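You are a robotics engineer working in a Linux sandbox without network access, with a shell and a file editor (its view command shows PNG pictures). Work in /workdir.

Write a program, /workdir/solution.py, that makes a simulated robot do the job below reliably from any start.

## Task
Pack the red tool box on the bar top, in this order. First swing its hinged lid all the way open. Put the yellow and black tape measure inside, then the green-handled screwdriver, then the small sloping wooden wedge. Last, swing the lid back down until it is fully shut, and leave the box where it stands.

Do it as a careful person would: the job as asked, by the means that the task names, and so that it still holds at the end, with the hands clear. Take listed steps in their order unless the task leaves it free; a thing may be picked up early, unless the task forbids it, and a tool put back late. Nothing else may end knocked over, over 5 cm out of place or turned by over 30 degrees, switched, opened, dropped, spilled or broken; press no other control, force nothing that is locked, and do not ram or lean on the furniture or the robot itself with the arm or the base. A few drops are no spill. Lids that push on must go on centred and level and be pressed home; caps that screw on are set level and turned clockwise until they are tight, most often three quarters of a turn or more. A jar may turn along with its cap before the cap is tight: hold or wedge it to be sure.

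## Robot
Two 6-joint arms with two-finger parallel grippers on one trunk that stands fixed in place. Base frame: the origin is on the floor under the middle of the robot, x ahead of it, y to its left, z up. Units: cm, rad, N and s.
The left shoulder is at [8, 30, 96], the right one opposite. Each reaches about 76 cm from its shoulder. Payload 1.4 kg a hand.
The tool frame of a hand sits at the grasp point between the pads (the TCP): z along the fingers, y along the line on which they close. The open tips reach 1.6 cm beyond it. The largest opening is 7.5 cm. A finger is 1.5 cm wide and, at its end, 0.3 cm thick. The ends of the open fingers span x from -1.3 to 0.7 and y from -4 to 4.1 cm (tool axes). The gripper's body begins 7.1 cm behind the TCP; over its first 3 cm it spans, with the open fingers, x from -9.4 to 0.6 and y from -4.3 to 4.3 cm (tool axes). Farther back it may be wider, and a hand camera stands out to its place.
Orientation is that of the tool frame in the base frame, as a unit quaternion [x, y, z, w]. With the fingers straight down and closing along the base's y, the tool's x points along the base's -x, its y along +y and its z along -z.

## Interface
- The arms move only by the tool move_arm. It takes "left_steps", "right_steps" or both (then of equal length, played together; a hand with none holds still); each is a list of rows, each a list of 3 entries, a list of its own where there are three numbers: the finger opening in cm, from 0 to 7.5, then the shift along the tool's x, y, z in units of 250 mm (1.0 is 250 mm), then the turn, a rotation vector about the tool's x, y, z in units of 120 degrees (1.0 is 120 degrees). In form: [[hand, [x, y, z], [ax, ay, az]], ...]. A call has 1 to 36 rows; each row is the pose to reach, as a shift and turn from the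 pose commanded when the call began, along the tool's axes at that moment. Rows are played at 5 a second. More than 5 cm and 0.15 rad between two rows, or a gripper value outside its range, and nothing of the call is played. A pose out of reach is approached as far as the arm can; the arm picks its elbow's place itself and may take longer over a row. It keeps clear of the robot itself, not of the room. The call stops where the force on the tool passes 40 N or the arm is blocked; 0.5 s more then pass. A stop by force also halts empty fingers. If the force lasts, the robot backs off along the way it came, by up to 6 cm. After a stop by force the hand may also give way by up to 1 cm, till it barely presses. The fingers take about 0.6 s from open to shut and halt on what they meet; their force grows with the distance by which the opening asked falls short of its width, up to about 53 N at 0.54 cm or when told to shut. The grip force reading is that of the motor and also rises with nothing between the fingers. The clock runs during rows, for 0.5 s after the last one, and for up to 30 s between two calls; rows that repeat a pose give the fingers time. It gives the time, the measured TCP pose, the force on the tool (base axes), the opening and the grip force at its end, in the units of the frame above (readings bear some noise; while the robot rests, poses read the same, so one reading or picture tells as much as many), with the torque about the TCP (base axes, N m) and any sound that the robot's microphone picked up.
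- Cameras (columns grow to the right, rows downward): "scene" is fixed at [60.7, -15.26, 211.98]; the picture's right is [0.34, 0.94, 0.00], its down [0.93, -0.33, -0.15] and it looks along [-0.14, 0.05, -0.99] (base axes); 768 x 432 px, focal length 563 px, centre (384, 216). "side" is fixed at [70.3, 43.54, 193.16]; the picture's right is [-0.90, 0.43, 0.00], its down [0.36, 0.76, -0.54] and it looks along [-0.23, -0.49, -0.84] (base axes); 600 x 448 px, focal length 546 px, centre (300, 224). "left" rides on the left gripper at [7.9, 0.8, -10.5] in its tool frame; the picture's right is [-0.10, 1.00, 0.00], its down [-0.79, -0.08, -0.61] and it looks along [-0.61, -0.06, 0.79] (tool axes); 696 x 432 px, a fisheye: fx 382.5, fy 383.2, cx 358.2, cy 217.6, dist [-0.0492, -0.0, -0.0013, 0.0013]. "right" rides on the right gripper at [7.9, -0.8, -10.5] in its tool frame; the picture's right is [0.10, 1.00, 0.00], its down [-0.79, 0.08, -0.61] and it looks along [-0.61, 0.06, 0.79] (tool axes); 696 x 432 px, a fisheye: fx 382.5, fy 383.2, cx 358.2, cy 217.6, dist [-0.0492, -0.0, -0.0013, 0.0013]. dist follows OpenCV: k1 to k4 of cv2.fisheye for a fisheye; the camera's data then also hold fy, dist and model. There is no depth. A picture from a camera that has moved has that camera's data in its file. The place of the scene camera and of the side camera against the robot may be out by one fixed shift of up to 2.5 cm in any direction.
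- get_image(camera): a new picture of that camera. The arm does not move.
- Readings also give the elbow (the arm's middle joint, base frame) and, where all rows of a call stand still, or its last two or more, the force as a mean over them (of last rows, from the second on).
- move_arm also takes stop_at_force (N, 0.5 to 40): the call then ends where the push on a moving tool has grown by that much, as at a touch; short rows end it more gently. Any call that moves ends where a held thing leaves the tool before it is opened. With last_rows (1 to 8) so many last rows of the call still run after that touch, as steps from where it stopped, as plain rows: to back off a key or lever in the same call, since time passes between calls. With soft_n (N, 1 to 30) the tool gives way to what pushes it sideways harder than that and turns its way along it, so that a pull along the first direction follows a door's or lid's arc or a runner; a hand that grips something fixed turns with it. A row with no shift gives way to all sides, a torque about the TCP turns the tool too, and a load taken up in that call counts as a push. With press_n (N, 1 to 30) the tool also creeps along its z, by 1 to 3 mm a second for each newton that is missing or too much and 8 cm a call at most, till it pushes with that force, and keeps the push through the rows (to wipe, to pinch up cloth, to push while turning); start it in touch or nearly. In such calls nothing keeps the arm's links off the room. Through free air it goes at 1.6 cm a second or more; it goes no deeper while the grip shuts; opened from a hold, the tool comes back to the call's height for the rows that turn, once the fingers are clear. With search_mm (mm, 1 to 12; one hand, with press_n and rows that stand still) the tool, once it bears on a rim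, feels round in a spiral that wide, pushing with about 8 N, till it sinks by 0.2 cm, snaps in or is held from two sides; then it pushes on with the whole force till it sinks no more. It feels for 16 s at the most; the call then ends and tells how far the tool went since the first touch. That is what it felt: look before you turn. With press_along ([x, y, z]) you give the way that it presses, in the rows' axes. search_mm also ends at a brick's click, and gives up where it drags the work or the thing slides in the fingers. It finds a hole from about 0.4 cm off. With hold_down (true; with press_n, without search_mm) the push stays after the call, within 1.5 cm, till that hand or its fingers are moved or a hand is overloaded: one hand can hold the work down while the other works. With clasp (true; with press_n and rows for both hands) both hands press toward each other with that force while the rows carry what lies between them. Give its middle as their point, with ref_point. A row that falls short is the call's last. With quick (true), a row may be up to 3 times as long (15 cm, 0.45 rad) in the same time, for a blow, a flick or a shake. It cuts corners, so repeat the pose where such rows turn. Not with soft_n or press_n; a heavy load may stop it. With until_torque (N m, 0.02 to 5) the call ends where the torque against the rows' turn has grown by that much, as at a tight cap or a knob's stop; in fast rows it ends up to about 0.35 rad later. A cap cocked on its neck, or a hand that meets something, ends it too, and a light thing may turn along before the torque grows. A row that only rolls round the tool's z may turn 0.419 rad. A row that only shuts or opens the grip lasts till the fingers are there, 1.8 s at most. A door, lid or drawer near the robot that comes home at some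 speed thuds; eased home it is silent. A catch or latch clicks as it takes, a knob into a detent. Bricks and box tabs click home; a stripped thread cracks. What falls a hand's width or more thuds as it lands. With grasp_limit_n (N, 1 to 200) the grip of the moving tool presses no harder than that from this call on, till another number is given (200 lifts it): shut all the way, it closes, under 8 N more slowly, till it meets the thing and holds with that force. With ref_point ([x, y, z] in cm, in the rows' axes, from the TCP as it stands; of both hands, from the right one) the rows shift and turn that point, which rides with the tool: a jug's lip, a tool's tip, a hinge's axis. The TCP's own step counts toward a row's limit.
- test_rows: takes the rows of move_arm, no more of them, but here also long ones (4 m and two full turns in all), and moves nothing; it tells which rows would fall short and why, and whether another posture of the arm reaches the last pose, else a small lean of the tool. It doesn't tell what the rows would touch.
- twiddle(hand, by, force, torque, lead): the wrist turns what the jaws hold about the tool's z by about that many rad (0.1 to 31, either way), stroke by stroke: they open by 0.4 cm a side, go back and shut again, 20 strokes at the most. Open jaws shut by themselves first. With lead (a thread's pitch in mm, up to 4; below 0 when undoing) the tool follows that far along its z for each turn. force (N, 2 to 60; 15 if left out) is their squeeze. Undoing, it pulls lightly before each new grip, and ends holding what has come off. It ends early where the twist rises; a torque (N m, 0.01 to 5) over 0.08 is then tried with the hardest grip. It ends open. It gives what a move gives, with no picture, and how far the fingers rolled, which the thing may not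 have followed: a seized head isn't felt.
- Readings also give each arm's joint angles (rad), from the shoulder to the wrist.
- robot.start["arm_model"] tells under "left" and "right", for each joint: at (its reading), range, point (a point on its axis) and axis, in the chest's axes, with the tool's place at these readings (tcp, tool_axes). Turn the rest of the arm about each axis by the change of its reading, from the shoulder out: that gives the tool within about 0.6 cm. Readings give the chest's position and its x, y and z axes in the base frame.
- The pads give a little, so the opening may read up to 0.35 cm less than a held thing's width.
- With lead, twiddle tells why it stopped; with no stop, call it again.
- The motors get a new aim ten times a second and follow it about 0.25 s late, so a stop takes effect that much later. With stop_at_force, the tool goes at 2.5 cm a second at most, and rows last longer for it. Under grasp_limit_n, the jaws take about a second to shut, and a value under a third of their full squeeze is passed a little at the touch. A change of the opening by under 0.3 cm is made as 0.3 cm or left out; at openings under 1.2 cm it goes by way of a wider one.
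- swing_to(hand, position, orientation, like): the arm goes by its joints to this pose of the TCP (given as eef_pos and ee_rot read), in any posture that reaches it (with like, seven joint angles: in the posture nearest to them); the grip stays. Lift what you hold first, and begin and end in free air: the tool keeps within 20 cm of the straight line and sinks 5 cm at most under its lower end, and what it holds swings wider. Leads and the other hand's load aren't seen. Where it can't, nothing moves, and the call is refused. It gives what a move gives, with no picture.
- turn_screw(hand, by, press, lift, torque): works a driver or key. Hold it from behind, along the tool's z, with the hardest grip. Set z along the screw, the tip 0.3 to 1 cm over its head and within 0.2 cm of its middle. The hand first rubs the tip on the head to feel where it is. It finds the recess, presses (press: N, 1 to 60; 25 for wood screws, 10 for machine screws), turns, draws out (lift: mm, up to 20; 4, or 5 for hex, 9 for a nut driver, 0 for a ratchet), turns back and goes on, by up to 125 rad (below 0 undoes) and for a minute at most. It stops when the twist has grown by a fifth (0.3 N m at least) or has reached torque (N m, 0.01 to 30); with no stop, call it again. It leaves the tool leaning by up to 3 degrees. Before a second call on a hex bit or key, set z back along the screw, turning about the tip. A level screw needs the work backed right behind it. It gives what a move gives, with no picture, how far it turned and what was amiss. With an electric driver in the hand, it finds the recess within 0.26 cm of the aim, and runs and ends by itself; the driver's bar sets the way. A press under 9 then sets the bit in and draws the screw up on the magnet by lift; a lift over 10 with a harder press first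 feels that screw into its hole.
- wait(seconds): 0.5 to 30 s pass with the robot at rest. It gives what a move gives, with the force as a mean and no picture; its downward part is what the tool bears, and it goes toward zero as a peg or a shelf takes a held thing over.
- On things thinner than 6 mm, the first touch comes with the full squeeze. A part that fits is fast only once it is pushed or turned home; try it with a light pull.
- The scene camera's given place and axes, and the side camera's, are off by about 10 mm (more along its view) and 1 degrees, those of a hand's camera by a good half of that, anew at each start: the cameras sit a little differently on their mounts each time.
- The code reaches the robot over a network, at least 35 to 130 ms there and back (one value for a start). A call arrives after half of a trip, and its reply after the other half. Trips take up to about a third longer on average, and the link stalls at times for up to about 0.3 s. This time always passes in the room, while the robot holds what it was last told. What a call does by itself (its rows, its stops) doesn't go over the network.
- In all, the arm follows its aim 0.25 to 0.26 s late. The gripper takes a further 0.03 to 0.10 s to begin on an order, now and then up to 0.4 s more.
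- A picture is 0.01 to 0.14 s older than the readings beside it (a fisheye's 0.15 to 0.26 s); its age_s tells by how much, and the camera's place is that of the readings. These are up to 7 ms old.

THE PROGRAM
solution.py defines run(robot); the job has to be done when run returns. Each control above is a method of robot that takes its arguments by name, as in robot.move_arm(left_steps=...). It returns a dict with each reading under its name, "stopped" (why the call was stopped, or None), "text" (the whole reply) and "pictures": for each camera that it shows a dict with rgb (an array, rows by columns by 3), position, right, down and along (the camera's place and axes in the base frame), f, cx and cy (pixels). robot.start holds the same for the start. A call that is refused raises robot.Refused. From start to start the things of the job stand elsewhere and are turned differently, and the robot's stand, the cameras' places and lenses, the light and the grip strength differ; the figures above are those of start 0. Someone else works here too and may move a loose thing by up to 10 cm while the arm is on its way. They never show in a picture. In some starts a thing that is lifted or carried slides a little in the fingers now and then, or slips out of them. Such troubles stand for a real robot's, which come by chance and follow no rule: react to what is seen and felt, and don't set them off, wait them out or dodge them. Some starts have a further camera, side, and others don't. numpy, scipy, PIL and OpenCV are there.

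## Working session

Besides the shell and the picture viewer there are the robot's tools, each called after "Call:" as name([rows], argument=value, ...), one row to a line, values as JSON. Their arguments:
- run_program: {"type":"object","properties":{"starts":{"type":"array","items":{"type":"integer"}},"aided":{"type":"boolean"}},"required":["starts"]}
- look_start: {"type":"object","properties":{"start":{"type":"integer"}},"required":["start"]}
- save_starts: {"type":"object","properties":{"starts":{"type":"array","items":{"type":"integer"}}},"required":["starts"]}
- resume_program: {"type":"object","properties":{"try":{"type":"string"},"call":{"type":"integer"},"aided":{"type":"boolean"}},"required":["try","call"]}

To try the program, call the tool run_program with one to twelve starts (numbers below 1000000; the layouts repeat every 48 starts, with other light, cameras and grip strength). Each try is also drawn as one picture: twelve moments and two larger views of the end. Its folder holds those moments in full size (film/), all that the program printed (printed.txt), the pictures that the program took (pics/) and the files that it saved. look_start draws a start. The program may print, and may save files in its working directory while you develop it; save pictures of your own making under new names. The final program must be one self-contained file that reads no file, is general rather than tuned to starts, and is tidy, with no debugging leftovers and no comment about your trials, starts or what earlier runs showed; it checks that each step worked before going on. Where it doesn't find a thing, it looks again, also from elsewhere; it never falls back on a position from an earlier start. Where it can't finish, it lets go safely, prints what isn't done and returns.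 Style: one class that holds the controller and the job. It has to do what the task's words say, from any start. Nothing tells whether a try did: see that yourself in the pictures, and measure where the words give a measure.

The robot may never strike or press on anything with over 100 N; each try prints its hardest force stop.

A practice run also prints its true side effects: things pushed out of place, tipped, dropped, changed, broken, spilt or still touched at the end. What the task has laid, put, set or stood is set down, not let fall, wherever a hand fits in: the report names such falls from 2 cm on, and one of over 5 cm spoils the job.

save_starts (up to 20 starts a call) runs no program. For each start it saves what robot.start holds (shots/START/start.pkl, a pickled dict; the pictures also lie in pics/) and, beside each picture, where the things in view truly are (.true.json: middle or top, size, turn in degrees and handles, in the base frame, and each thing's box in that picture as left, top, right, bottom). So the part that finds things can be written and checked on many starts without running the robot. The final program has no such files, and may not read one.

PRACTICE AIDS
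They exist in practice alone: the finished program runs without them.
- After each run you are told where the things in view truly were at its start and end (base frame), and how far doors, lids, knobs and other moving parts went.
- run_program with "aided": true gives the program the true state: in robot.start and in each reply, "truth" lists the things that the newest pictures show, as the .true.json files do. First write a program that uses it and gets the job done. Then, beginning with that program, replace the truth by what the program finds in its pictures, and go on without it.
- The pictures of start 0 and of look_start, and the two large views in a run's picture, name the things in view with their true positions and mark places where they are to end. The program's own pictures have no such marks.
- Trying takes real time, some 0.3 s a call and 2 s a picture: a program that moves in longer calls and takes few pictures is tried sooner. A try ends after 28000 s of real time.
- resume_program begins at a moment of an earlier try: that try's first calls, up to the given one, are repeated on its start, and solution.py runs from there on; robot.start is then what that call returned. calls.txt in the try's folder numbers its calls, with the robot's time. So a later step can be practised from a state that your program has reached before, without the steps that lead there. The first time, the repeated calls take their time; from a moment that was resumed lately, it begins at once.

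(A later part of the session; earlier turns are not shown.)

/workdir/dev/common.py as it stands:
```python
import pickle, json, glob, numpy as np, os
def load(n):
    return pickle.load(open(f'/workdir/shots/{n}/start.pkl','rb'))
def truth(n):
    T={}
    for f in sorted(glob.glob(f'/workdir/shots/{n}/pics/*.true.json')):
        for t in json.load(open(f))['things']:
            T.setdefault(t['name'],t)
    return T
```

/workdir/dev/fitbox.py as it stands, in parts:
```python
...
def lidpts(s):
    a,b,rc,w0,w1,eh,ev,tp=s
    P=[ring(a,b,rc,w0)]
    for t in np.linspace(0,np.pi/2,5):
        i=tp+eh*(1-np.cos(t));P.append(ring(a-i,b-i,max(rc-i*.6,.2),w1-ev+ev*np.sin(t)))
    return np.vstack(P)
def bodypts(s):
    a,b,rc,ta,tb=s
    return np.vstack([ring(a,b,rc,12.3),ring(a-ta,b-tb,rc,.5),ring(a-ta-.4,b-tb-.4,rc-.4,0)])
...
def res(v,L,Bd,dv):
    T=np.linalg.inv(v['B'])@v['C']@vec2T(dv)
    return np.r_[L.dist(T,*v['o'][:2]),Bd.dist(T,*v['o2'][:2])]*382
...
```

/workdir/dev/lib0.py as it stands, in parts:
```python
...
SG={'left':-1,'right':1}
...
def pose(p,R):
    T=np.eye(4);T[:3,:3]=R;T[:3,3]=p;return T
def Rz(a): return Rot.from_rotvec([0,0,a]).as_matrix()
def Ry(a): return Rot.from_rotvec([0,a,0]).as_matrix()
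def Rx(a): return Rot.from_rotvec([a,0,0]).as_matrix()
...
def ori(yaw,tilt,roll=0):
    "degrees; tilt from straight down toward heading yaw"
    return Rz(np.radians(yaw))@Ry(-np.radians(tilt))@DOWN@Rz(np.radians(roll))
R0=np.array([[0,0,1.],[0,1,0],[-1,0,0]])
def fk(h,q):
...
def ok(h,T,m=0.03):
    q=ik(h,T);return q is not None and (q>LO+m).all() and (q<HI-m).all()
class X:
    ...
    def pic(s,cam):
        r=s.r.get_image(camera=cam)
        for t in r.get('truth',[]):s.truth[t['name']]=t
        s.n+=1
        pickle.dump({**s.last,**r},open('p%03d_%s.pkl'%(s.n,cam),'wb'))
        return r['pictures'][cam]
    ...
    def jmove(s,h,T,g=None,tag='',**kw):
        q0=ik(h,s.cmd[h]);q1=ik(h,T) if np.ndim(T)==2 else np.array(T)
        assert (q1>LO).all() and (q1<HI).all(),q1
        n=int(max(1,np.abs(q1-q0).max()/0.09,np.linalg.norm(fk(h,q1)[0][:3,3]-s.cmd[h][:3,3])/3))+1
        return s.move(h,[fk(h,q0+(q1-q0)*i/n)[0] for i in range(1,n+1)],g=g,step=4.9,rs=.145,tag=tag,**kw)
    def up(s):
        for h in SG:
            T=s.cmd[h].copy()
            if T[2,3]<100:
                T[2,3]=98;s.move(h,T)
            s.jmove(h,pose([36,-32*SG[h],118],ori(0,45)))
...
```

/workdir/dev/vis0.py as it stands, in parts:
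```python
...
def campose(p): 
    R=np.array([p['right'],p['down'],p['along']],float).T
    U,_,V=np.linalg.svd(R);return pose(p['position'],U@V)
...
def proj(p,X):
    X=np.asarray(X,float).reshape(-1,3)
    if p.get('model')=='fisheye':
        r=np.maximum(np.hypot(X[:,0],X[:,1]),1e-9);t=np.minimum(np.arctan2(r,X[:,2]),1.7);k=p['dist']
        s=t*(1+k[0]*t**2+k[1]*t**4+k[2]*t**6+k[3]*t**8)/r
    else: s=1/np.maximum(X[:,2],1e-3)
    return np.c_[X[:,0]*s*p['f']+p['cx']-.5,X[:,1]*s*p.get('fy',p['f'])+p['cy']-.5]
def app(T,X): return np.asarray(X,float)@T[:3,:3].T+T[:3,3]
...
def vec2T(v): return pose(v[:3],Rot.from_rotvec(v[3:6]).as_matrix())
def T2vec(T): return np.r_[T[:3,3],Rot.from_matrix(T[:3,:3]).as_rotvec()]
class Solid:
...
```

```bash
cd /workdir/dev; cat > calib1.py <<'E'
from fitbox import *
import tips as TP
V,ls,bs=pickle.load(open('boxfit.pkl','rb'))
L,Bd=Solid(lidpts(ls)),Solid(bodypts(bs))
V=[v for v in V if len(v['o2'][0])>60 and (np.abs(res(v,L,Bd,v['dv']))<2).mean()>.45]
for v in V:
    r=res(v,L,Bd,v['dv']);w=1/(1+(r/1.5)**2)
    J=np.array([(res(v,L,Bd,v['dv']+np.eye(6)[j]*1e-4)-r)/1e-4 for j in range(6)]).T
    w*=(np.abs(J).max(1)<3000)
    H=J.T@(J*w[:,None])/20   # correlated errors
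    C=np.linalg.inv(H+np.eye(6)*1e-6)+np.diag([.05,.05,.05,.002,.002,.002])**2
    v['S']=np.linalg.cholesky(np.linalg.inv(C)).T;v['Ct']=v['C']@vec2T(v['dv']);v['M']=np.linalg.inv(v['tool'])@v['C']
    v['q6']=np.array(v['q'])[[0,1,3,4,5,6]]
groups={}
for v in V: groups.setdefault((v['n'],v['h']),[]).append(v)
def gtorque(h,q):
    # gravity torque shape of each joint: numerical gradient of the height of mass points
    def U(q):
        T,P=fk(h,q);c=T[:3,3]-T[:3,2]*11-T[:3,0]*3.5
        return (1.4*(P[0][2]+P[1][2])/2+1.0*(P[1][2]+P[2][2])/2+.45*P[2][2]+.4*P[3][2]+.9*c[2])*.098
    return np.array([(U(q+e*1e-4)-U(q-e*1e-4))/2e-4 for e in np.eye(6)])
for v in V: v['g']=gtorque(v['h'],v['q6'])
keys=list(groups)
def model(x,flex,play):
    out=[];E=[]
    for i,k in enumerate(keys):
        a=x[12+i*12:24+i*12]
        for v in groups[k]:
            q=v['q6']+a[:6]-flex*x[:6]*v['g']-play*x[6:12]*np.tanh(v['g']/.05)
            e=T2vec(np.linalg.inv(v['Ct'])@fk(v['h'],q)[0]@v['M']@vec2T(a[6:]));E.append(e);out.append(v['S']@e)
        out.append(a/np.r_[[.03]*5,.08,[.4]*3,[.012]*3])
    out.append(x[:12]/.05)
    return np.concatenate(out),np.array(E)
for flex,play in ((0,0),(1,0),(1,1)):
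    s=least_squares(lambda x:model(x,flex,play)[0],np.zeros(12+12*len(keys)),loss='soft_l1')
    r,E=model(s.x,flex,play);print('flex',flex,play,'cost',s.cost,'n',len(r),'med|e|',np.median(np.abs(E),0)[:3],np.degrees(np.median(np.abs(E),0)[3:]),'\n  flex deg/Nm',np.degrees(s.x[:6]),'play',np.degrees(s.x[6:12]))
    for i,k in enumerate(keys):
        a=s.x[12+i*12:24+i*12];print('   ',k,len(groups[k]),np.degrees(a[:6]),a[6:9],np.degrees(a[9:]))
E
time python3 calib1.py
cat > e6.py <<'E'
def run(robot):
    x=X(robot);x.up()
    x.jmove('right',pose([33,-22,110],ori(68,53)),tag='r')
    for yaw,roll,g in ((-40,40,7.5),(-40,-50,7.5),(-40,-50,0),(-40,110,7.5),(-40,-110,7.5)):
        T=pose([38,3,99],ori(yaw,0,roll))
        x.jmove('left',T,g=g,tag='l',hold=3);x.pic('right');x.pic('side')
    x.jmove('left',pose([42,6,112],ori(-10,80,0)),g=7.5,tag='l',hold=3);x.pic('right');x.pic('scene')
E
cat lib0.py e6.py > ../solution.py
```

```text
flex 0 0 cost 287.25037961495065 n 438 med|e| [0.41 0.22 0.13] [0.38 0.48 0.23] 
  flex deg/Nm [0. 0. 0. 0. 0. 0.] play [0. 0. 0. 0. 0. 0.]
    (10, 'left') 10 [-1.3   0.39 -0.22  2.15 -1.89  5.99] [-0.08  0.01  1.43] [-0.    0.23  0.14]
    (10, 'right') 7 [ 0.64  0.28  0.67 -1.82  0.59  0.12] [-0.43 -0.44  0.71] [-0.57 -0.08  0.17]
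    (14, 'left') 11 [ 0.57  1.08 -0.71  1.9   1.98 -5.63] [-0.15 -0.19  0.71] [-0.09 -0.13  0.09]
    (14, 'right') 9 [ 0.87 -0.06  0.65  0.03  2.29 -1.11] [ 0.21 -0.16  0.22] [ 0.04  0.17 -0.1 ]
    (2, 'left') 12 [ 1.36  0.84 -0.54 -0.13  3.26 -1.23] [ 0.2  -0.16 -0.56] [-0.93  0.92  0.32]
    (2, 'right') 10 [ 0.61 -1.09  1.29 -0.86  0.88  1.26] [-0.41  0.38  0.67] [-0.05 -1.15 -0.2 ]
flex 1 0 cost 276.5081187449323 n 438 med|e| [0.43 0.24 0.14] [0.35 0.46 0.27] 
  flex deg/Nm [ 0.   -0.03 -0.    0.55  0.2   0.81] play [ 0. -0. -0.  0.  0.  0.]
    (10, 'left') 10 [-1.33  0.49 -0.21  1.66 -2.08  5.93] [-0.06  0.09  1.39] [0.23 0.41 0.24]
    (10, 'right') 7 [ 0.75  0.16  0.66 -2.06  0.7   0.27] [-0.42 -0.39  0.84] [-0.51 -0.11  0.15]
    (14, 'left') 11 [ 0.61  1.32 -0.8   1.29  1.99 -5.48] [-0.15 -0.27  0.65] [-0.08 -0.08  0.12]
    (14, 'right') 9 [ 0.69  0.01  0.54 -0.36  2.1  -1.22] [ 0.23 -0.21  0.26] [ 0.05  0.2  -0.09]
    (2, 'left') 12 [ 1.44  1.13 -0.97 -0.29  3.3  -1.17] [ 0.16 -0.31 -0.54] [-0.99  0.99  0.36]
    (2, 'right') 10 [ 0.67 -1.02  1.23 -1.4   0.92  1.25] [-0.38  0.36  0.69] [-0.06 -1.19 -0.21]
flex 1 1 cost 273.16285113836636 n 438 med|e| [0.38 0.25 0.13] [0.38 0.49 0.25] 
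  flex deg/Nm [ 0.   -0.04  0.02  0.5   1.13 -0.04] play [-0.    0.19 -0.11 -0.13 -0.2   0.07]
    (10, 'left') 10 [-1.41  0.5  -0.35  1.87 -2.16  5.82] [-0.06  0.11  1.39] [0.24 0.39 0.23]
    (10, 'right') 7 [ 0.72  0.02  0.58 -1.82  0.62  0.24] [-0.43 -0.39  0.85] [-0.54 -0.12  0.14]
    (14, 'left') 11 [ 0.57  1.29 -0.96  1.5   1.92 -5.51] [-0.15 -0.27  0.62] [-0.08 -0.06  0.15]
    (14, 'right') 9 [ 0.71 -0.24  0.6  -0.2   2.21 -1.21] [ 0.23 -0.2   0.3 ] [ 0.08  0.2  -0.09]
    (2, 'left') 12 [ 1.46  1.11 -1.06 -0.13  3.3  -1.18] [ 0.14 -0.33 -0.59] [-1.06  1.01  0.39]
    (2, 'right') 10 [ 0.37 -1.22  1.12 -1.01  0.69  1.15] [-0.37  0.33  0.77] [-0.04 -1.11 -0.21]
real	0m40.492s
user	0m46.718s
sys	0m0.192s
```

Call:
run_program(starts=[14], aided=true)

```text
start 14: the program crashed; ended at 10 s after 5 calls; force stops 0; side effects: none; picture: runs/011_start14/film.png
truly, at the start (base frame, cm): tool box lid middle [67.9, -9.8, 106.2], turned to -0.0 degrees (shut 0.0, open 105.0); tape measure middle [52.0, 28.7, 91.7], turned -176.0 degrees; tool box middle [68.0, -9.9, 95.6], turned -150.0 degrees; cross head screwdriver middle [54.6, -44.6, 90.8], turned 164.0 degrees; pine wedge middle [53.4, 6.4, 92.0], turned 30.0 degrees; tape hook middle [47.4, 31.9, 91.7], slid to -0.0 (shut 0.0, open 60.0); tape measure lock middle [47.4, 27.2, 91.7], slid to 0.0 (shut 0.0, open 1.3); cooler door lock middle [45.1, -47.0, 85.1], turned to 0.0 degrees (shut 90.0, open 0.0); cancel button middle [45.0, 52.5, 81.5], slid to -0.0 (shut 0.0, open 0.2); rinse program button middle [45.0, 57.4, 81.5], slid to -0.0 (shut 0.0, open 0.2); rapid program button middle [45.0, 59.8, 81.5], slid to -0.0 (shut 0.0, open 0.2); glass program button middle [45.0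, 62.2, 81.5], slid to -0.0 (shut 0.0, open 0.2); eco program button middle [45.0, 64.5, 81.5], slid to -0.0 (shut 0.0, open 0.2); normal program button middle [45.0, 66.9, 81.5], slid to -0.0 (shut 0.0, open 0.2); cooler top wine rack middle [74.4, -17.2, 71.0], slid to 0.0 (shut 0.0, open 30.0); drink can middle [67.9, -50.3, 65.4], turned -90.0 degrees
truly, at the end (base frame, cm): tool box lid middle [67.9, -9.8, 106.2], turned to -0.0 degrees (shut 0.0, open 105.0); tape measure middle [52.0, 28.7, 91.7], turned -176.0 degrees; tool box middle [68.0, -9.9, 95.6], turned -150.0 degrees; cross head screwdriver middle [54.6, -44.6, 90.8], turned 164.0 degrees; pine wedge middle [53.4, 6.4, 92.0], turned 30.0 degrees; tape hook middle [47.4, 31.9, 91.7], slid to -0.0 (shut 0.0, open 60.0); tape measure lock middle [47.4, 27.2, 91.7], slid to 0.0 (shut 0.0, open 1.3); cancel button middle [45.0, 52.5, 81.5], slid to -0.0 (shut 0.0, open 0.2); rinse program button middle [45.0, 57.4, 81.5], slid to -0.0 (shut 0.0, open 0.2)
truly, parts that move: tool box lid turns from 0 (shut) to 105 (open) degrees: -0 at the start, -0 to -0 on the way, -0 at the end; tape hook slides from 0 (shut) to 600 (open) mm: -0 at the start, -0 to -0 on the way, -0 at the end; tape measure lock slides from 0 (shut) to 13 (open) mm: 0 at the start, 0 to 0 on the way, 0 at the end; cooler door lock turns from 90 (shut) to 0 (open) degrees: 0 at the start, 0 to 0 on the way, 0 at the end; cancel button slides from 0 (shut) to 2 (open) mm: -0 at the start, -0 to -0 on the way, -0 at the end; rinse program button slides from 0 (shut) to 2 (open) mm: -0 at the start, -0 to -0 on the way, -0 at the end; rapid program button slides from 0 (shut) to 2 (open) mm: -0 at the start, -0 to -0 on the way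, -0 at the end; glass program button slides from 0 (shut) to 2 (open) mm: -0 at the start, -0 to -0 on the way, -0 at the end
r right t 9.7 pos [ 33.11 -22.2  110.01] err [ 0.11 -0.2   0.01] rot [-0.19  0.05 -0.49] F [-1.6, 1.9, -2.9] w 7.5 0.0 stop None q [-0.09 -0.2   1.67  1.3   0.71 -1.09]
Traceback (most recent call last):
  File "solution.py", line 129, in run
    x.jmove('left',T,g=g,tag='l',hold=3);x.pic('right');x.pic('side')
    ~~~~~~~^^^^^^^^^^^^^^^^^^^^^^^^^^^^^
  File "solution.py", line 94, in jmove
    assert (q1>LO).all() and (q1<HI).all(),q1
           ^^^^^^^^^^^^^^^^^^^^^^^^^^^^^^^
AssertionError: [ 0.76  0.87  0.53  1.74  1.57 -0.63]
```

```bash
cd /workdir/dev; cat > e6.py <<'E'
def run(robot):
    x=X(robot);x.up()
    x.jmove('right',pose([31,-20,108],ori(64,53)),tag='r')
    for yaw,roll,g in ((-40,0,7.5),(-40,55,7.5),(-40,-50,7.5),(-40,-50,0),(-40,110,7.5),(-40,-110,7.5)):
        T=pose([38,3,100],ori(yaw,25,roll))
        x.jmove('left',T,g=g,hold=3);x.pic('right');x.pic('side')
    x.jmove('left',pose([42,6,112],ori(-10,80,0)),g=7.5,hold=3);x.pic('right');x.pic('scene')
E
cat lib0.py e6.py > ../solution.py
python3 - <<'E'
from lib0 import *
for yaw,roll,g in ((-40,0,7.5),(-40,55,7.5),(-40,-50,7.5),(-40,-50,0),(-40,110,7.5),(-40,-110,7.5)): print(ok('left',pose([38,3,100],ori(yaw,25,roll))))
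print(ok('left',pose([42,6,112],ori(-10,80,0))),ok('right',pose([31,-20,108],ori(64,53))))
E
sed -n '1,/^keys=/p' calib1.py > calib2.py; cat >> calib2.py <<'E'
import sys
def model(x,mode):
    out=[];E=[]
    for k in [key]:
        a=x
        for v in groups[k]:
            T=fk(v['h'],v['q6']+a[:6])[0]
            if 'p' in mode: T[:3,3]=v['tool'][:3,3]+(T[:3,3]-v['tool'][:3,3])*(1+a[18])
            if 'b' in mode: T[:3,3]+=a[12:15]
            if 'r' in mode:
                S=pose([8,-30*SG[v['h']],96],np.eye(3));T=S@vec2T(np.r_[0,0,0,a[15:18]])@np.linalg.inv(S)@T
            e=T2vec(np.linalg.inv(v['Ct'])@T@v['M']@vec2T(a[6:12]));E.append(e);out.append(v['S']@e)
        out.append(a/np.r_[[.03]*5,.08,[.4]*3,[.012]*3,[1.5]*3,[.02]*3,2])
    return np.concatenate(out),np.array(E)
for mode in ('b','p','br'):
  for key in keys:
    s=least_squares(lambda x:model(x,mode)[0],np.zeros(19),loss='soft_l1')
    r,E=model(s.x,mode);a=s.x
    print(mode,key,'cost %.0f'%s.cost,'med|e|',np.median(np.abs(E),0)[:3],np.degrees(np.median(np.abs(E),0)[3:]),'|',np.degrees(a[:6]).round(1),a[6:9].round(1),np.degrees(a[9:12]).round(1),a[12:15].round(1),np.degrees(a[15:18]).round(1),a[18].round(2))
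E
python3 calib2.py
```

```text
True
True
True
True
True
True
True True
b (10, 'left') cost 27 med|e| [0.16 0.44 0.06] [0.4  0.13 0.28] | [-1.   0.   0.2  2.5 -2.1  5.8] [0.1 0.3 0.6] [-0.3  0.5  0.1] [ 1.2  0.1 -0.3] [0. 0. 0.] 0.0
b (10, 'right') cost 33 med|e| [0.22 0.29 0.1 ] [0.32 0.25 0.21] | [-0.1  1.2 -1.1 -0.8  0.5 -0.3] [-0.5 -0.6  0.8] [-0.6  0.   0.3] [-0.6  0.3 -0.3] [0. 0. 0.] 0.0
b (14, 'left') cost 17 med|e| [0.2  0.12 0.09] [0.11 0.14 0.14] | [ 0.2  0.3 -0.6  2.3  2.2 -5.5] [-0.1  0.2 -0.2] [-0.1 -0.   0.2] [ 0.7 -1.3 -0.8] [0. 0. 0.] 0.0
b (14, 'right') cost 41 med|e| [0.19 0.08 0.07] [0.11 0.31 0.21] | [ 0.9 -0.3 -0.2  1.   2.3 -1.1] [0.2 0.1 0.1] [ 0.2  0.1 -0.1] [ 0.4  0.1 -0.6] [0. 0. 0.] 0.0
b (2, 'left') cost 42 med|e| [0.53 0.22 0.21] [0.2  0.79 0.28] | [ 1.   0.6 -0.9  0.7  3.4 -1.4] [ 0.2 -0.1 -1.2] [-1.2  0.9  0.3] [ 0.6 -0.8 -0.4] [0. 0. 0.] 0.0
b (2, 'right') cost 48 med|e| [0.31 0.23 0.25] [0.28 0.34 0.38] | [ 0.5  0.1 -2.4  1.4  0.8  1.3] [-0.5  0.5  0.5] [-0.  -1.  -0.2] [ 0.2  0.1 -1.5] [0. 0. 0.] 0.0
p (10, 'left') cost 38 med|e| [0.24 0.21 0.08] [0.33 0.23 0.28] | [-1.8 -0.4  0.9  2.2 -2.1  5.7] [-0.4 -0.1  1.4] [-0.2  0.2  0.3] [-0.  0.  0.] [0. 0. 0.] -0.52
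p (10, 'right') cost 38 med|e| [0.36 0.65 0.2 ] [0.71 0.35 0.15] | [ 0.5  0.   0.6 -1.4  0.5 -0. ] [-0.4 -0.5  0.7] [-0.7 -0.1  0.2] [0. 0. 0.] [0. 0. 0.] 0.66
p (14, 'left') cost 43 med|e| [0.63 0.24 0.18] [0.41 0.8  0.22] | [ 0.6  1.1 -0.7  1.9  2.  -5.6] [-0.1 -0.2  0.7] [-0.1 -0.1  0.1] [0. 0. 0.] [0. 0. 0.] -0.06
p (14, 'right') cost 44 med|e| [0.24 0.11 0.08] [0.09 0.38 0.24] | [ 1.  -0.1  0.9 -0.2  2.5 -1.1] [ 0.2 -0.2  0.2] [ 0.   0.2 -0. ] [0. 0. 0.] [0. 0. 0.] -0.25
p (2, 'left') cost 63 med|e| [0.46 0.36 0.13] [0.45 0.76 0.33] | [ 1.4  0.7 -0.5 -0.1  3.2 -1.2] [ 0.2 -0.2 -0.6] [-0.9  0.9  0.3] [0. 0. 0.] [0. 0. 0.] 0.14
p (2, 'right') cost 54 med|e| [0.32 0.3  0.16] [0.28 0.31 0.24] | [ 0.9 -1.9  1.9 -0.8  1.1  1.4] [-0.4  0.3  0.7] [-0.  -1.1 -0.2] [-0.  0.  0.] [0. 0. 0.] -0.58
br (10, 'left') cost 18 med|e| [0.09 0.23 0.07] [0.27 0.11 0.28] | [-0.6  0.7 -0.3  2.6 -2.2  6.5] [0.1 0.3 0.6] [-0.1  0.3  0. ] [ 1.1  0.3 -0.5] [ 0.8 -0.7  0.3] 0.0
br (10, 'right') cost 30 med|e| [0.18 0.22 0.1 ] [0.29 0.46 0.15] | [ 0.1  0.8 -1.  -0.8  0.3  0.6] [-0.5 -0.4  0.7] [-0.4  0.1  0.4] [-0.3  0.  -0.5] [-0.9 -0.5  0. ] 0.0
br (14, 'left') cost 14 med|e| [0.22 0.15 0.11] [0.16 0.2  0.12] | [ 0.   0.7 -0.7  2.5  2.1 -5.4] [-0.1  0.3 -0.2] [ 0.1 -0.1  0.1] [ 0.6 -1.4 -1. ] [-0.1 -0.6  0. ] 0.0
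br (14, 'right') cost 39 med|e| [0.13 0.2  0.07] [0.26 0.22 0.12] | [ 0.6  0.6 -0.1  0.9  2.2 -1. ] [0.2 0.1 0.1] [ 0.3  0.2 -0.1] [ 0.4  0.1 -0.7] [-0.  -1.   0.2] 0.0
br (2, 'left') cost 36 med|e| [0.5  0.19 0.2 ] [0.3  0.63 0.31] | [ 0.7  1.3 -1.4  1.   3.3 -1. ] [ 0.3 -0.1 -1.1] [-1.   0.8  0.3] [ 0.5 -0.7 -0.6] [ 0.3 -0.9 -0.3] 0.0
br (2, 'right') cost 45 med|e| [0.16 0.22 0.19] [0.34 0.24 0.25] | [ 0.4  0.3 -1.8  1.1  1.2  1. ] [-0.6  0.6  0.5] [ 0.1 -0.9 -0.1] [ 0.3  0.5 -1.5] [ 0.7 -0.5  0.2] 0.0
```

Call:
run_program(starts=[14], aided=true)

```text
start 14: the program ran to its end; ended at 46 s after 27 calls; force stops 0; side effects: none; picture: runs/012_start14/film.png
truly, at the start (base frame, cm): tool box lid middle [67.9, -9.8, 106.2], turned to -0.0 degrees (shut 0.0, open 105.0); tape measure middle [52.0, 28.7, 91.7], turned -176.0 degrees; tool box middle [68.0, -9.9, 95.6], turned -150.0 degrees; cross head screwdriver middle [54.6, -44.6, 90.8], turned 164.0 degrees; pine wedge middle [53.4, 6.4, 92.0], turned 30.0 degrees; tape hook middle [47.4, 31.9, 91.7], slid to -0.0 (shut 0.0, open 60.0); tape measure lock middle [47.4, 27.2, 91.7], slid to 0.0 (shut 0.0, open 1.3); cooler door lock middle [45.1, -47.0, 85.1], turned to 0.0 degrees (shut 90.0, open 0.0); cancel button middle [45.0, 52.5, 81.5], slid to -0.0 (shut 0.0, open 0.2); rinse program button middle [45.0, 57.4, 81.5], slid to -0.0 (shut 0.0, open 0.2); rapid program button middle [45.0, 59.8, 81.5], slid to -0.0 (shut 0.0, open 0.2); glass program button middle [45.0, 62.2, 81.5], slid to -0.0 (shut 0.0, open 0.2); eco program button middle [45.0, 64.5, 81.5], slid to -0.0 (shut 0.0, open 0.2); normal program button middle [45.0, 66.9, 81.5], slid to -0.0 (shut 0.0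, open 0.2); cooler top wine rack middle [74.4, -17.2, 71.0], slid to 0.0 (shut 0.0, open 30.0); drink can middle [67.9, -50.3, 65.4], turned -90.0 degrees
truly, at the end (base frame, cm): tool box lid middle [67.9, -9.8, 106.2], turned to -0.0 degrees (shut 0.0, open 105.0); tape measure middle [52.0, 28.7, 91.7], turned -176.0 degrees; tool box middle [68.0, -9.9, 95.6], turned -150.0 degrees; cross head screwdriver middle [54.6, -44.6, 90.8], turned 164.0 degrees; pine wedge middle [53.4, 6.4, 92.0], turned 30.0 degrees; tape measure lock middle [47.4, 27.2, 91.7], slid to 0.0 (shut 0.0, open 1.3); tape hook middle [47.4, 31.9, 91.7], slid to -0.0 (shut 0.0, open 60.0)
truly, parts that move: tool box lid turns from 0 (shut) to 105 (open) degrees: -0 at the start, -0 to -0 on the way, -0 at the end; tape hook slides from 0 (shut) to 600 (open) mm: -0 at the start, -0 to -0 on the way, -0 at the end; tape measure lock slides from 0 (shut) to 13 (open) mm: 0 at the start, 0 to 0 on the way, 0 at the end; cooler door lock turns from 90 (shut) to 0 (open) degrees: 0 at the start, 0 to 0 on the way, 0 at the end; cancel button slides from 0 (shut) to 2 (open) mm: -0 at the start, -0 to -0 on the way, -0 at the end; rinse program button slides from 0 (shut) to 2 (open) mm: -0 at the start, -0 to -0 on the way, -0 at the end; rapid program button slides from 0 (shut) to 2 (open) mm: -0 at the start, -0 to -0 on the way, -0 at the end; glass program button slides from 0 (shut) to 2 (open) mm: -0 at the start, -0 to -0 on the way, -0 at the end
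r right t 9.1 pos [ 31.05 -20.12 108.07] err [ 0.05 -0.12  0.07] rot [-0.21  0.28 -0.66] F [2.3, -1.2, 2.6] w 7.5 0.0 stop None q [ 0.02 -0.37  1.89  1.08  0.79 -0.85]
```

```bash
cd /workdir/dev; cat > gview.py <<'E'
from vis0 import *
from PIL import Image
fs=sorted(glob.glob('/workdir/runs/012_start14/p*_right.pkl'));ims=[]
for f in fs:
    r=pickle.load(open(f,'rb'));p=r['pictures']['right']
    im=(255*(p['rgb']/255.)**.55).astype('u1');ims.append(np.ascontiguousarray(im[::-1,::-1][60:,150:560]))
ims.append(ims[0]*0)
Image.fromarray(np.vstack([np.hstack(ims[i:i+4]) for i in (0,4)])).save('c.jpg',quality=90)
E
python3 gview.py
```

```text
(no output)
```

View /workdir/dev/c.jpg

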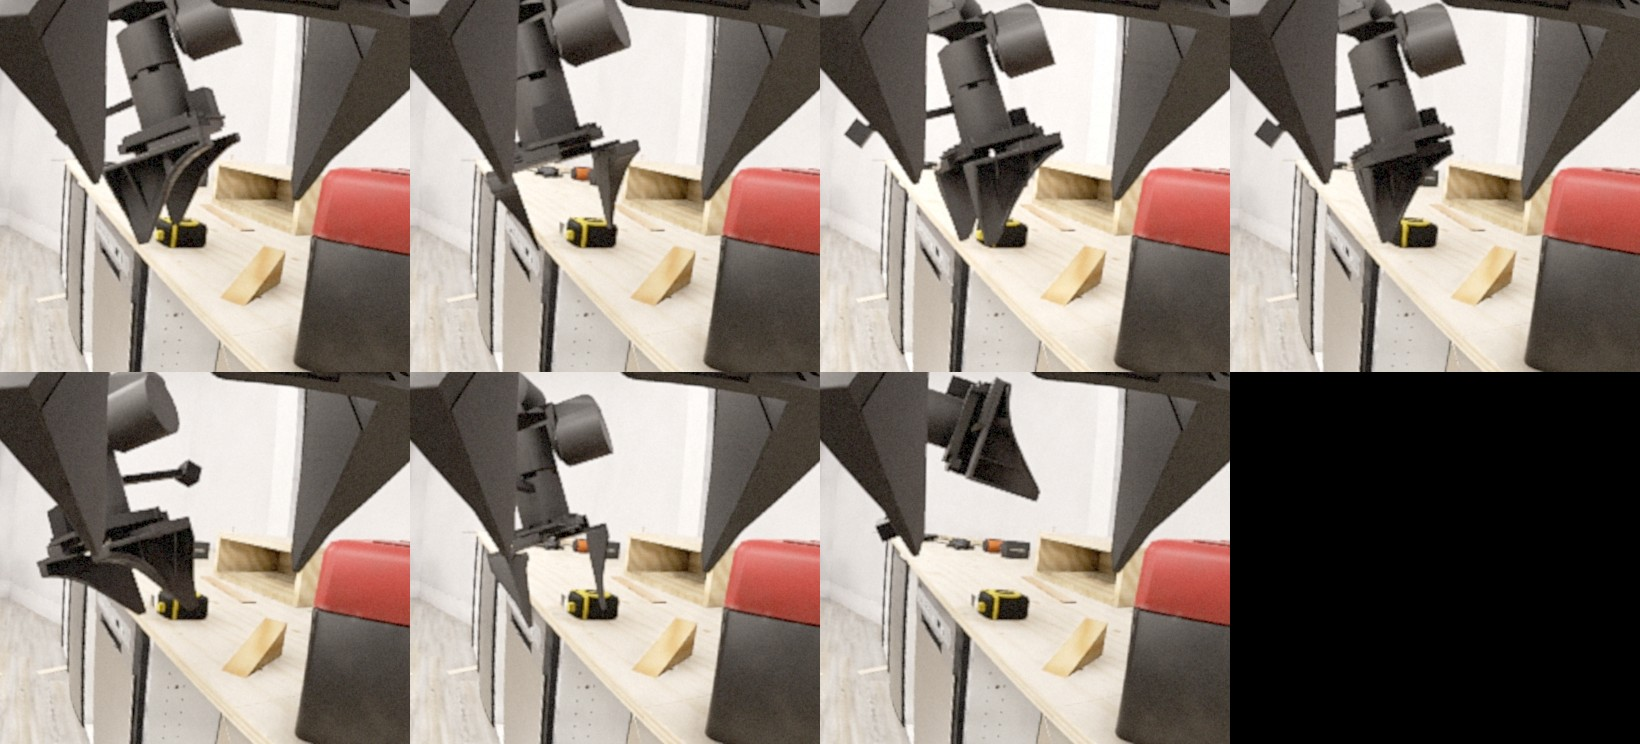

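```bash
cd /workdir/dev; cat > gview.py <<'E'
from vis0 import *
from PIL import Image
def frames(h,q):
    s=SG[h];q=np.asarray(q)
    if len(q)==7:q=q[[0,1,3,4,5,6]]
    F=[];R=Rz(s*q[0]);p=np.array([6,-30*s,96.])+R@[2,0,0]
    R=R@Ry(q[1]);F.append(pose(p,R));p=p+R@[0,0,26.4]
    R=R@Ry(q[2]-np.pi/2);F.append(pose(p,R));p=p+R@[24.5,0,6]
    R=R@Ry(q[3]);F.append(pose(p,R));p=p+R@[7.4,0,0]
    R=R@Rz(-s*(q[4]-np.pi/2))@Rx(s*q[5]);p=p+R@[16.63,0,-4.4]
    F.append(pose(p,R@R0));return F
def spheres(g):
    up=[[0,0,z,4] for z in (6,12,18,26.4)]
    fore=[[x,0,6,3.2] for x in (5,10,15,20,24.5)]+[[24.5,0,0,3.6]]
    link=[[3,0,3,3.2],[7.4,0,6,3.9]]
    tool=[[-4.4,0,z,3.2] for z in (-11,-14,-17,-19)]+[[7.9,.8,-10.5,1.4]]+[[x,.8,-10.5,.5] for x in (1,3,5)]
    tool+=[[x,y,-8.3,1.5] for x in (-.7,-3.2,-5.6,-8.1) for y in (-3.3,0,3.3)]
    for s in (1,-1):
        tool+=[[x,s*(g/2+t),z,r] for x,z,t,r in ((0,1.1,.15,.6),(-.2,-.3,.2,.8),(-.5,-2,.4,1),(-.5,-4,.6,1.1),(-2.2,-3,.5,1),(-.6,-6,.9,1.2),(-3.5,-5,.8,1.2),(-6,-6,.9,1.1),(-8.4,-6.6,.9,1))]
    return [np.array(a,float) for a in (up,fore,link,tool)]
if __name__=='__main__':
  fs=sorted(glob.glob('/workdir/runs/012_start14/p*_right.pkl'));ims=[]
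  def ov(f,cam,k,crop):
    r=pickle.load(open(f,'rb'));p=r['pictures'][cam]
    im=cv2.resize((255*(p['rgb']/255.)**.55).astype('u1'),None,fx=k,fy=k,interpolation=cv2.INTER_CUBIC)
    inv=np.linalg.inv(campose(p));off=None
    for F,S in zip(frames('left',r['left_joint angles']),spheres(r['left_gripper_width'])):
        X=app(inv,app(F,S[:,:3]));uv=proj(p,X)
        for c,x,s in zip(uv,X,S): cv2.circle(im,tuple(((c+crop)*k).astype(int).tolist()),int(k*p['f']*s[3]/np.linalg.norm(x)),(0,255,0),1,cv2.LINE_AA)
    return im
  for i in (0,1,2,5):
    im=ov(fs[i],'right',2,[0,0]);ims.append(np.ascontiguousarray(im[::-1,::-1][60:660,300:900]))
  fs=sorted(glob.glob('/workdir/runs/012_start14/p*_side.pkl'))
  ims.append(cv2.resize(ov(fs[0],'side',2,[0,0]),(800,600))[:,100:700])
  ims.append(cv2.resize(ov(glob.glob('/workdir/runs/012_start14/p*_scene.pkl')[0],'scene',2,[0,0]),(1066,600))[:,300:900])
  Image.fromarray(np.vstack([np.hstack(ims[i:i+3]) for i in (0,3)])).save('c.jpg',quality=90)
E
python3 gview.py
```

```text
(no output)
```

View /workdir/dev/c.jpg

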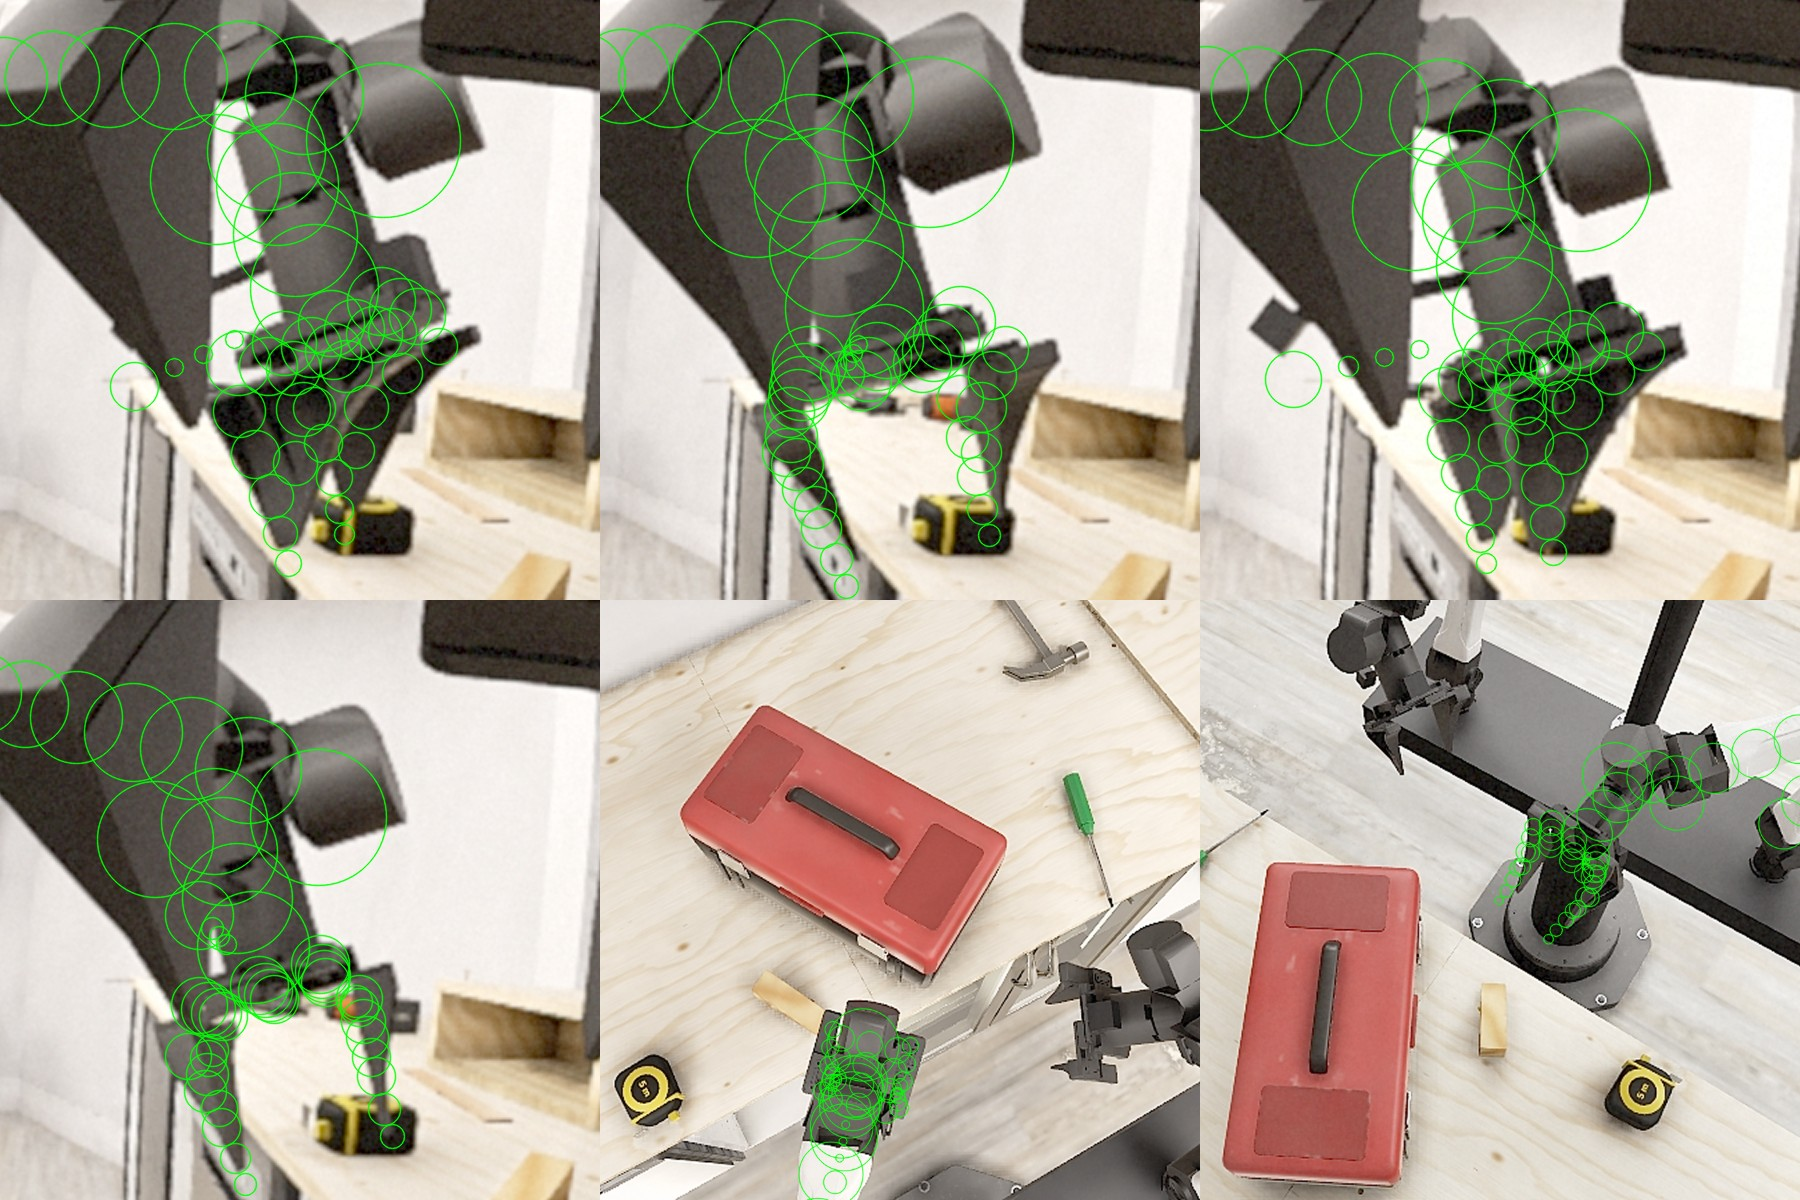

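```bash
cd /workdir/dev; cat e5.py | tail -22; ls ../runs/010_start10/*.pkl | tail -12;  ls ../runs/009_start5/*.pkl | wc -l; cat > pk.py <<'E'
import sys,pickle,numpy as np,cv2
from PIL import Image
cols=int(sys.argv[1]);W=int(sys.argv[2]);ims=[]
for f in sys.argv[3:]:
    if f.endswith('.pkl'):
        r=pickle.load(open(f,'rb'));k=list(r['pictures'])[0];im=r['pictures'][k]['rgb']
    else: im=np.array(Image.open(f).convert('RGB'))
    im=cv2.resize(im,(W,int(W*432/696)),interpolation=cv2.INTER_AREA if W<696 else cv2.INTER_CUBIC);cv2.putText(im,f.split('/')[-1][:-4],(4,14),0,.5,(255,0,255),1);ims.append(im)
while len(ims)%cols: ims.append(ims[0]*0)
Image.fromarray(np.vstack([np.hstack(ims[i:i+cols]) for i in range(0,len(ims),cols)])).save('/workdir/dev/c.jpg',quality=88)
E
python3 pk.py 3 600 $(ls ../runs/010_start10/*.pkl | tail -12)
```

```text
            x.jmove(h,T);x.pic(h);n+=1
            if p[2]<112: x.jmove(h,home[h])
        x.jmove(h,home[h])
    sd=tr['cross head screwdriver'];a=np.radians(sd['yaw'])
    tg=[('left',np.array(tr['tape measure']['centre'])),('left',np.array(tr['pine wedge']['centre'])),('right',np.array(sd['centre'])-5.5*np.array([np.cos(a),np.sin(a),0]))]
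    for h,p in tg:
        for d,roll in ((14,0),(8,50),(8,-50),(7,0)):
            yaw=np.degrees(np.arctan2(p[1]+30*SG[h],p[0]-6))
            for t in range(0,40,3):
                R=ori(yaw,t,roll);T=pose(p-d*R[:,2],R)
                if ok(h,T,.12): break
            else: continue
            if roll and p is tg[1][1]: continue
            x.jmove(h,T);x.pic(h)
        x.jmove(h,home[h])
    x.jmove('left',pose([42,10,125],ori(-25,85)))
    x.jmove('right',pose([30,-17,122],ori(80,70)))
    x.pic('right')
    x.jmove('left',pose([42,10,125],ori(-25,85,90)))
    x.pic('right')
    x.jmove('left',pose([42,10,125],ori(-25,85,-90)))
    x.pic('right')
../runs/010_start10/p024_right.pkl
../runs/010_start10/p025_right.pkl
../runs/010_start10/p026_left.pkl
../runs/010_start10/p027_left.pkl
../runs/010_start10/p028_left.pkl
../runs/010_start10/p029_left.pkl
../runs/010_start10/p030_left.pkl
../runs/010_start10/p031_left.pkl
../runs/010_start10/p032_right.pkl
../runs/010_start10/p033_right.pkl
../runs/010_start10/p034_right.pkl
../runs/010_start10/p035_right.pkl
16
```

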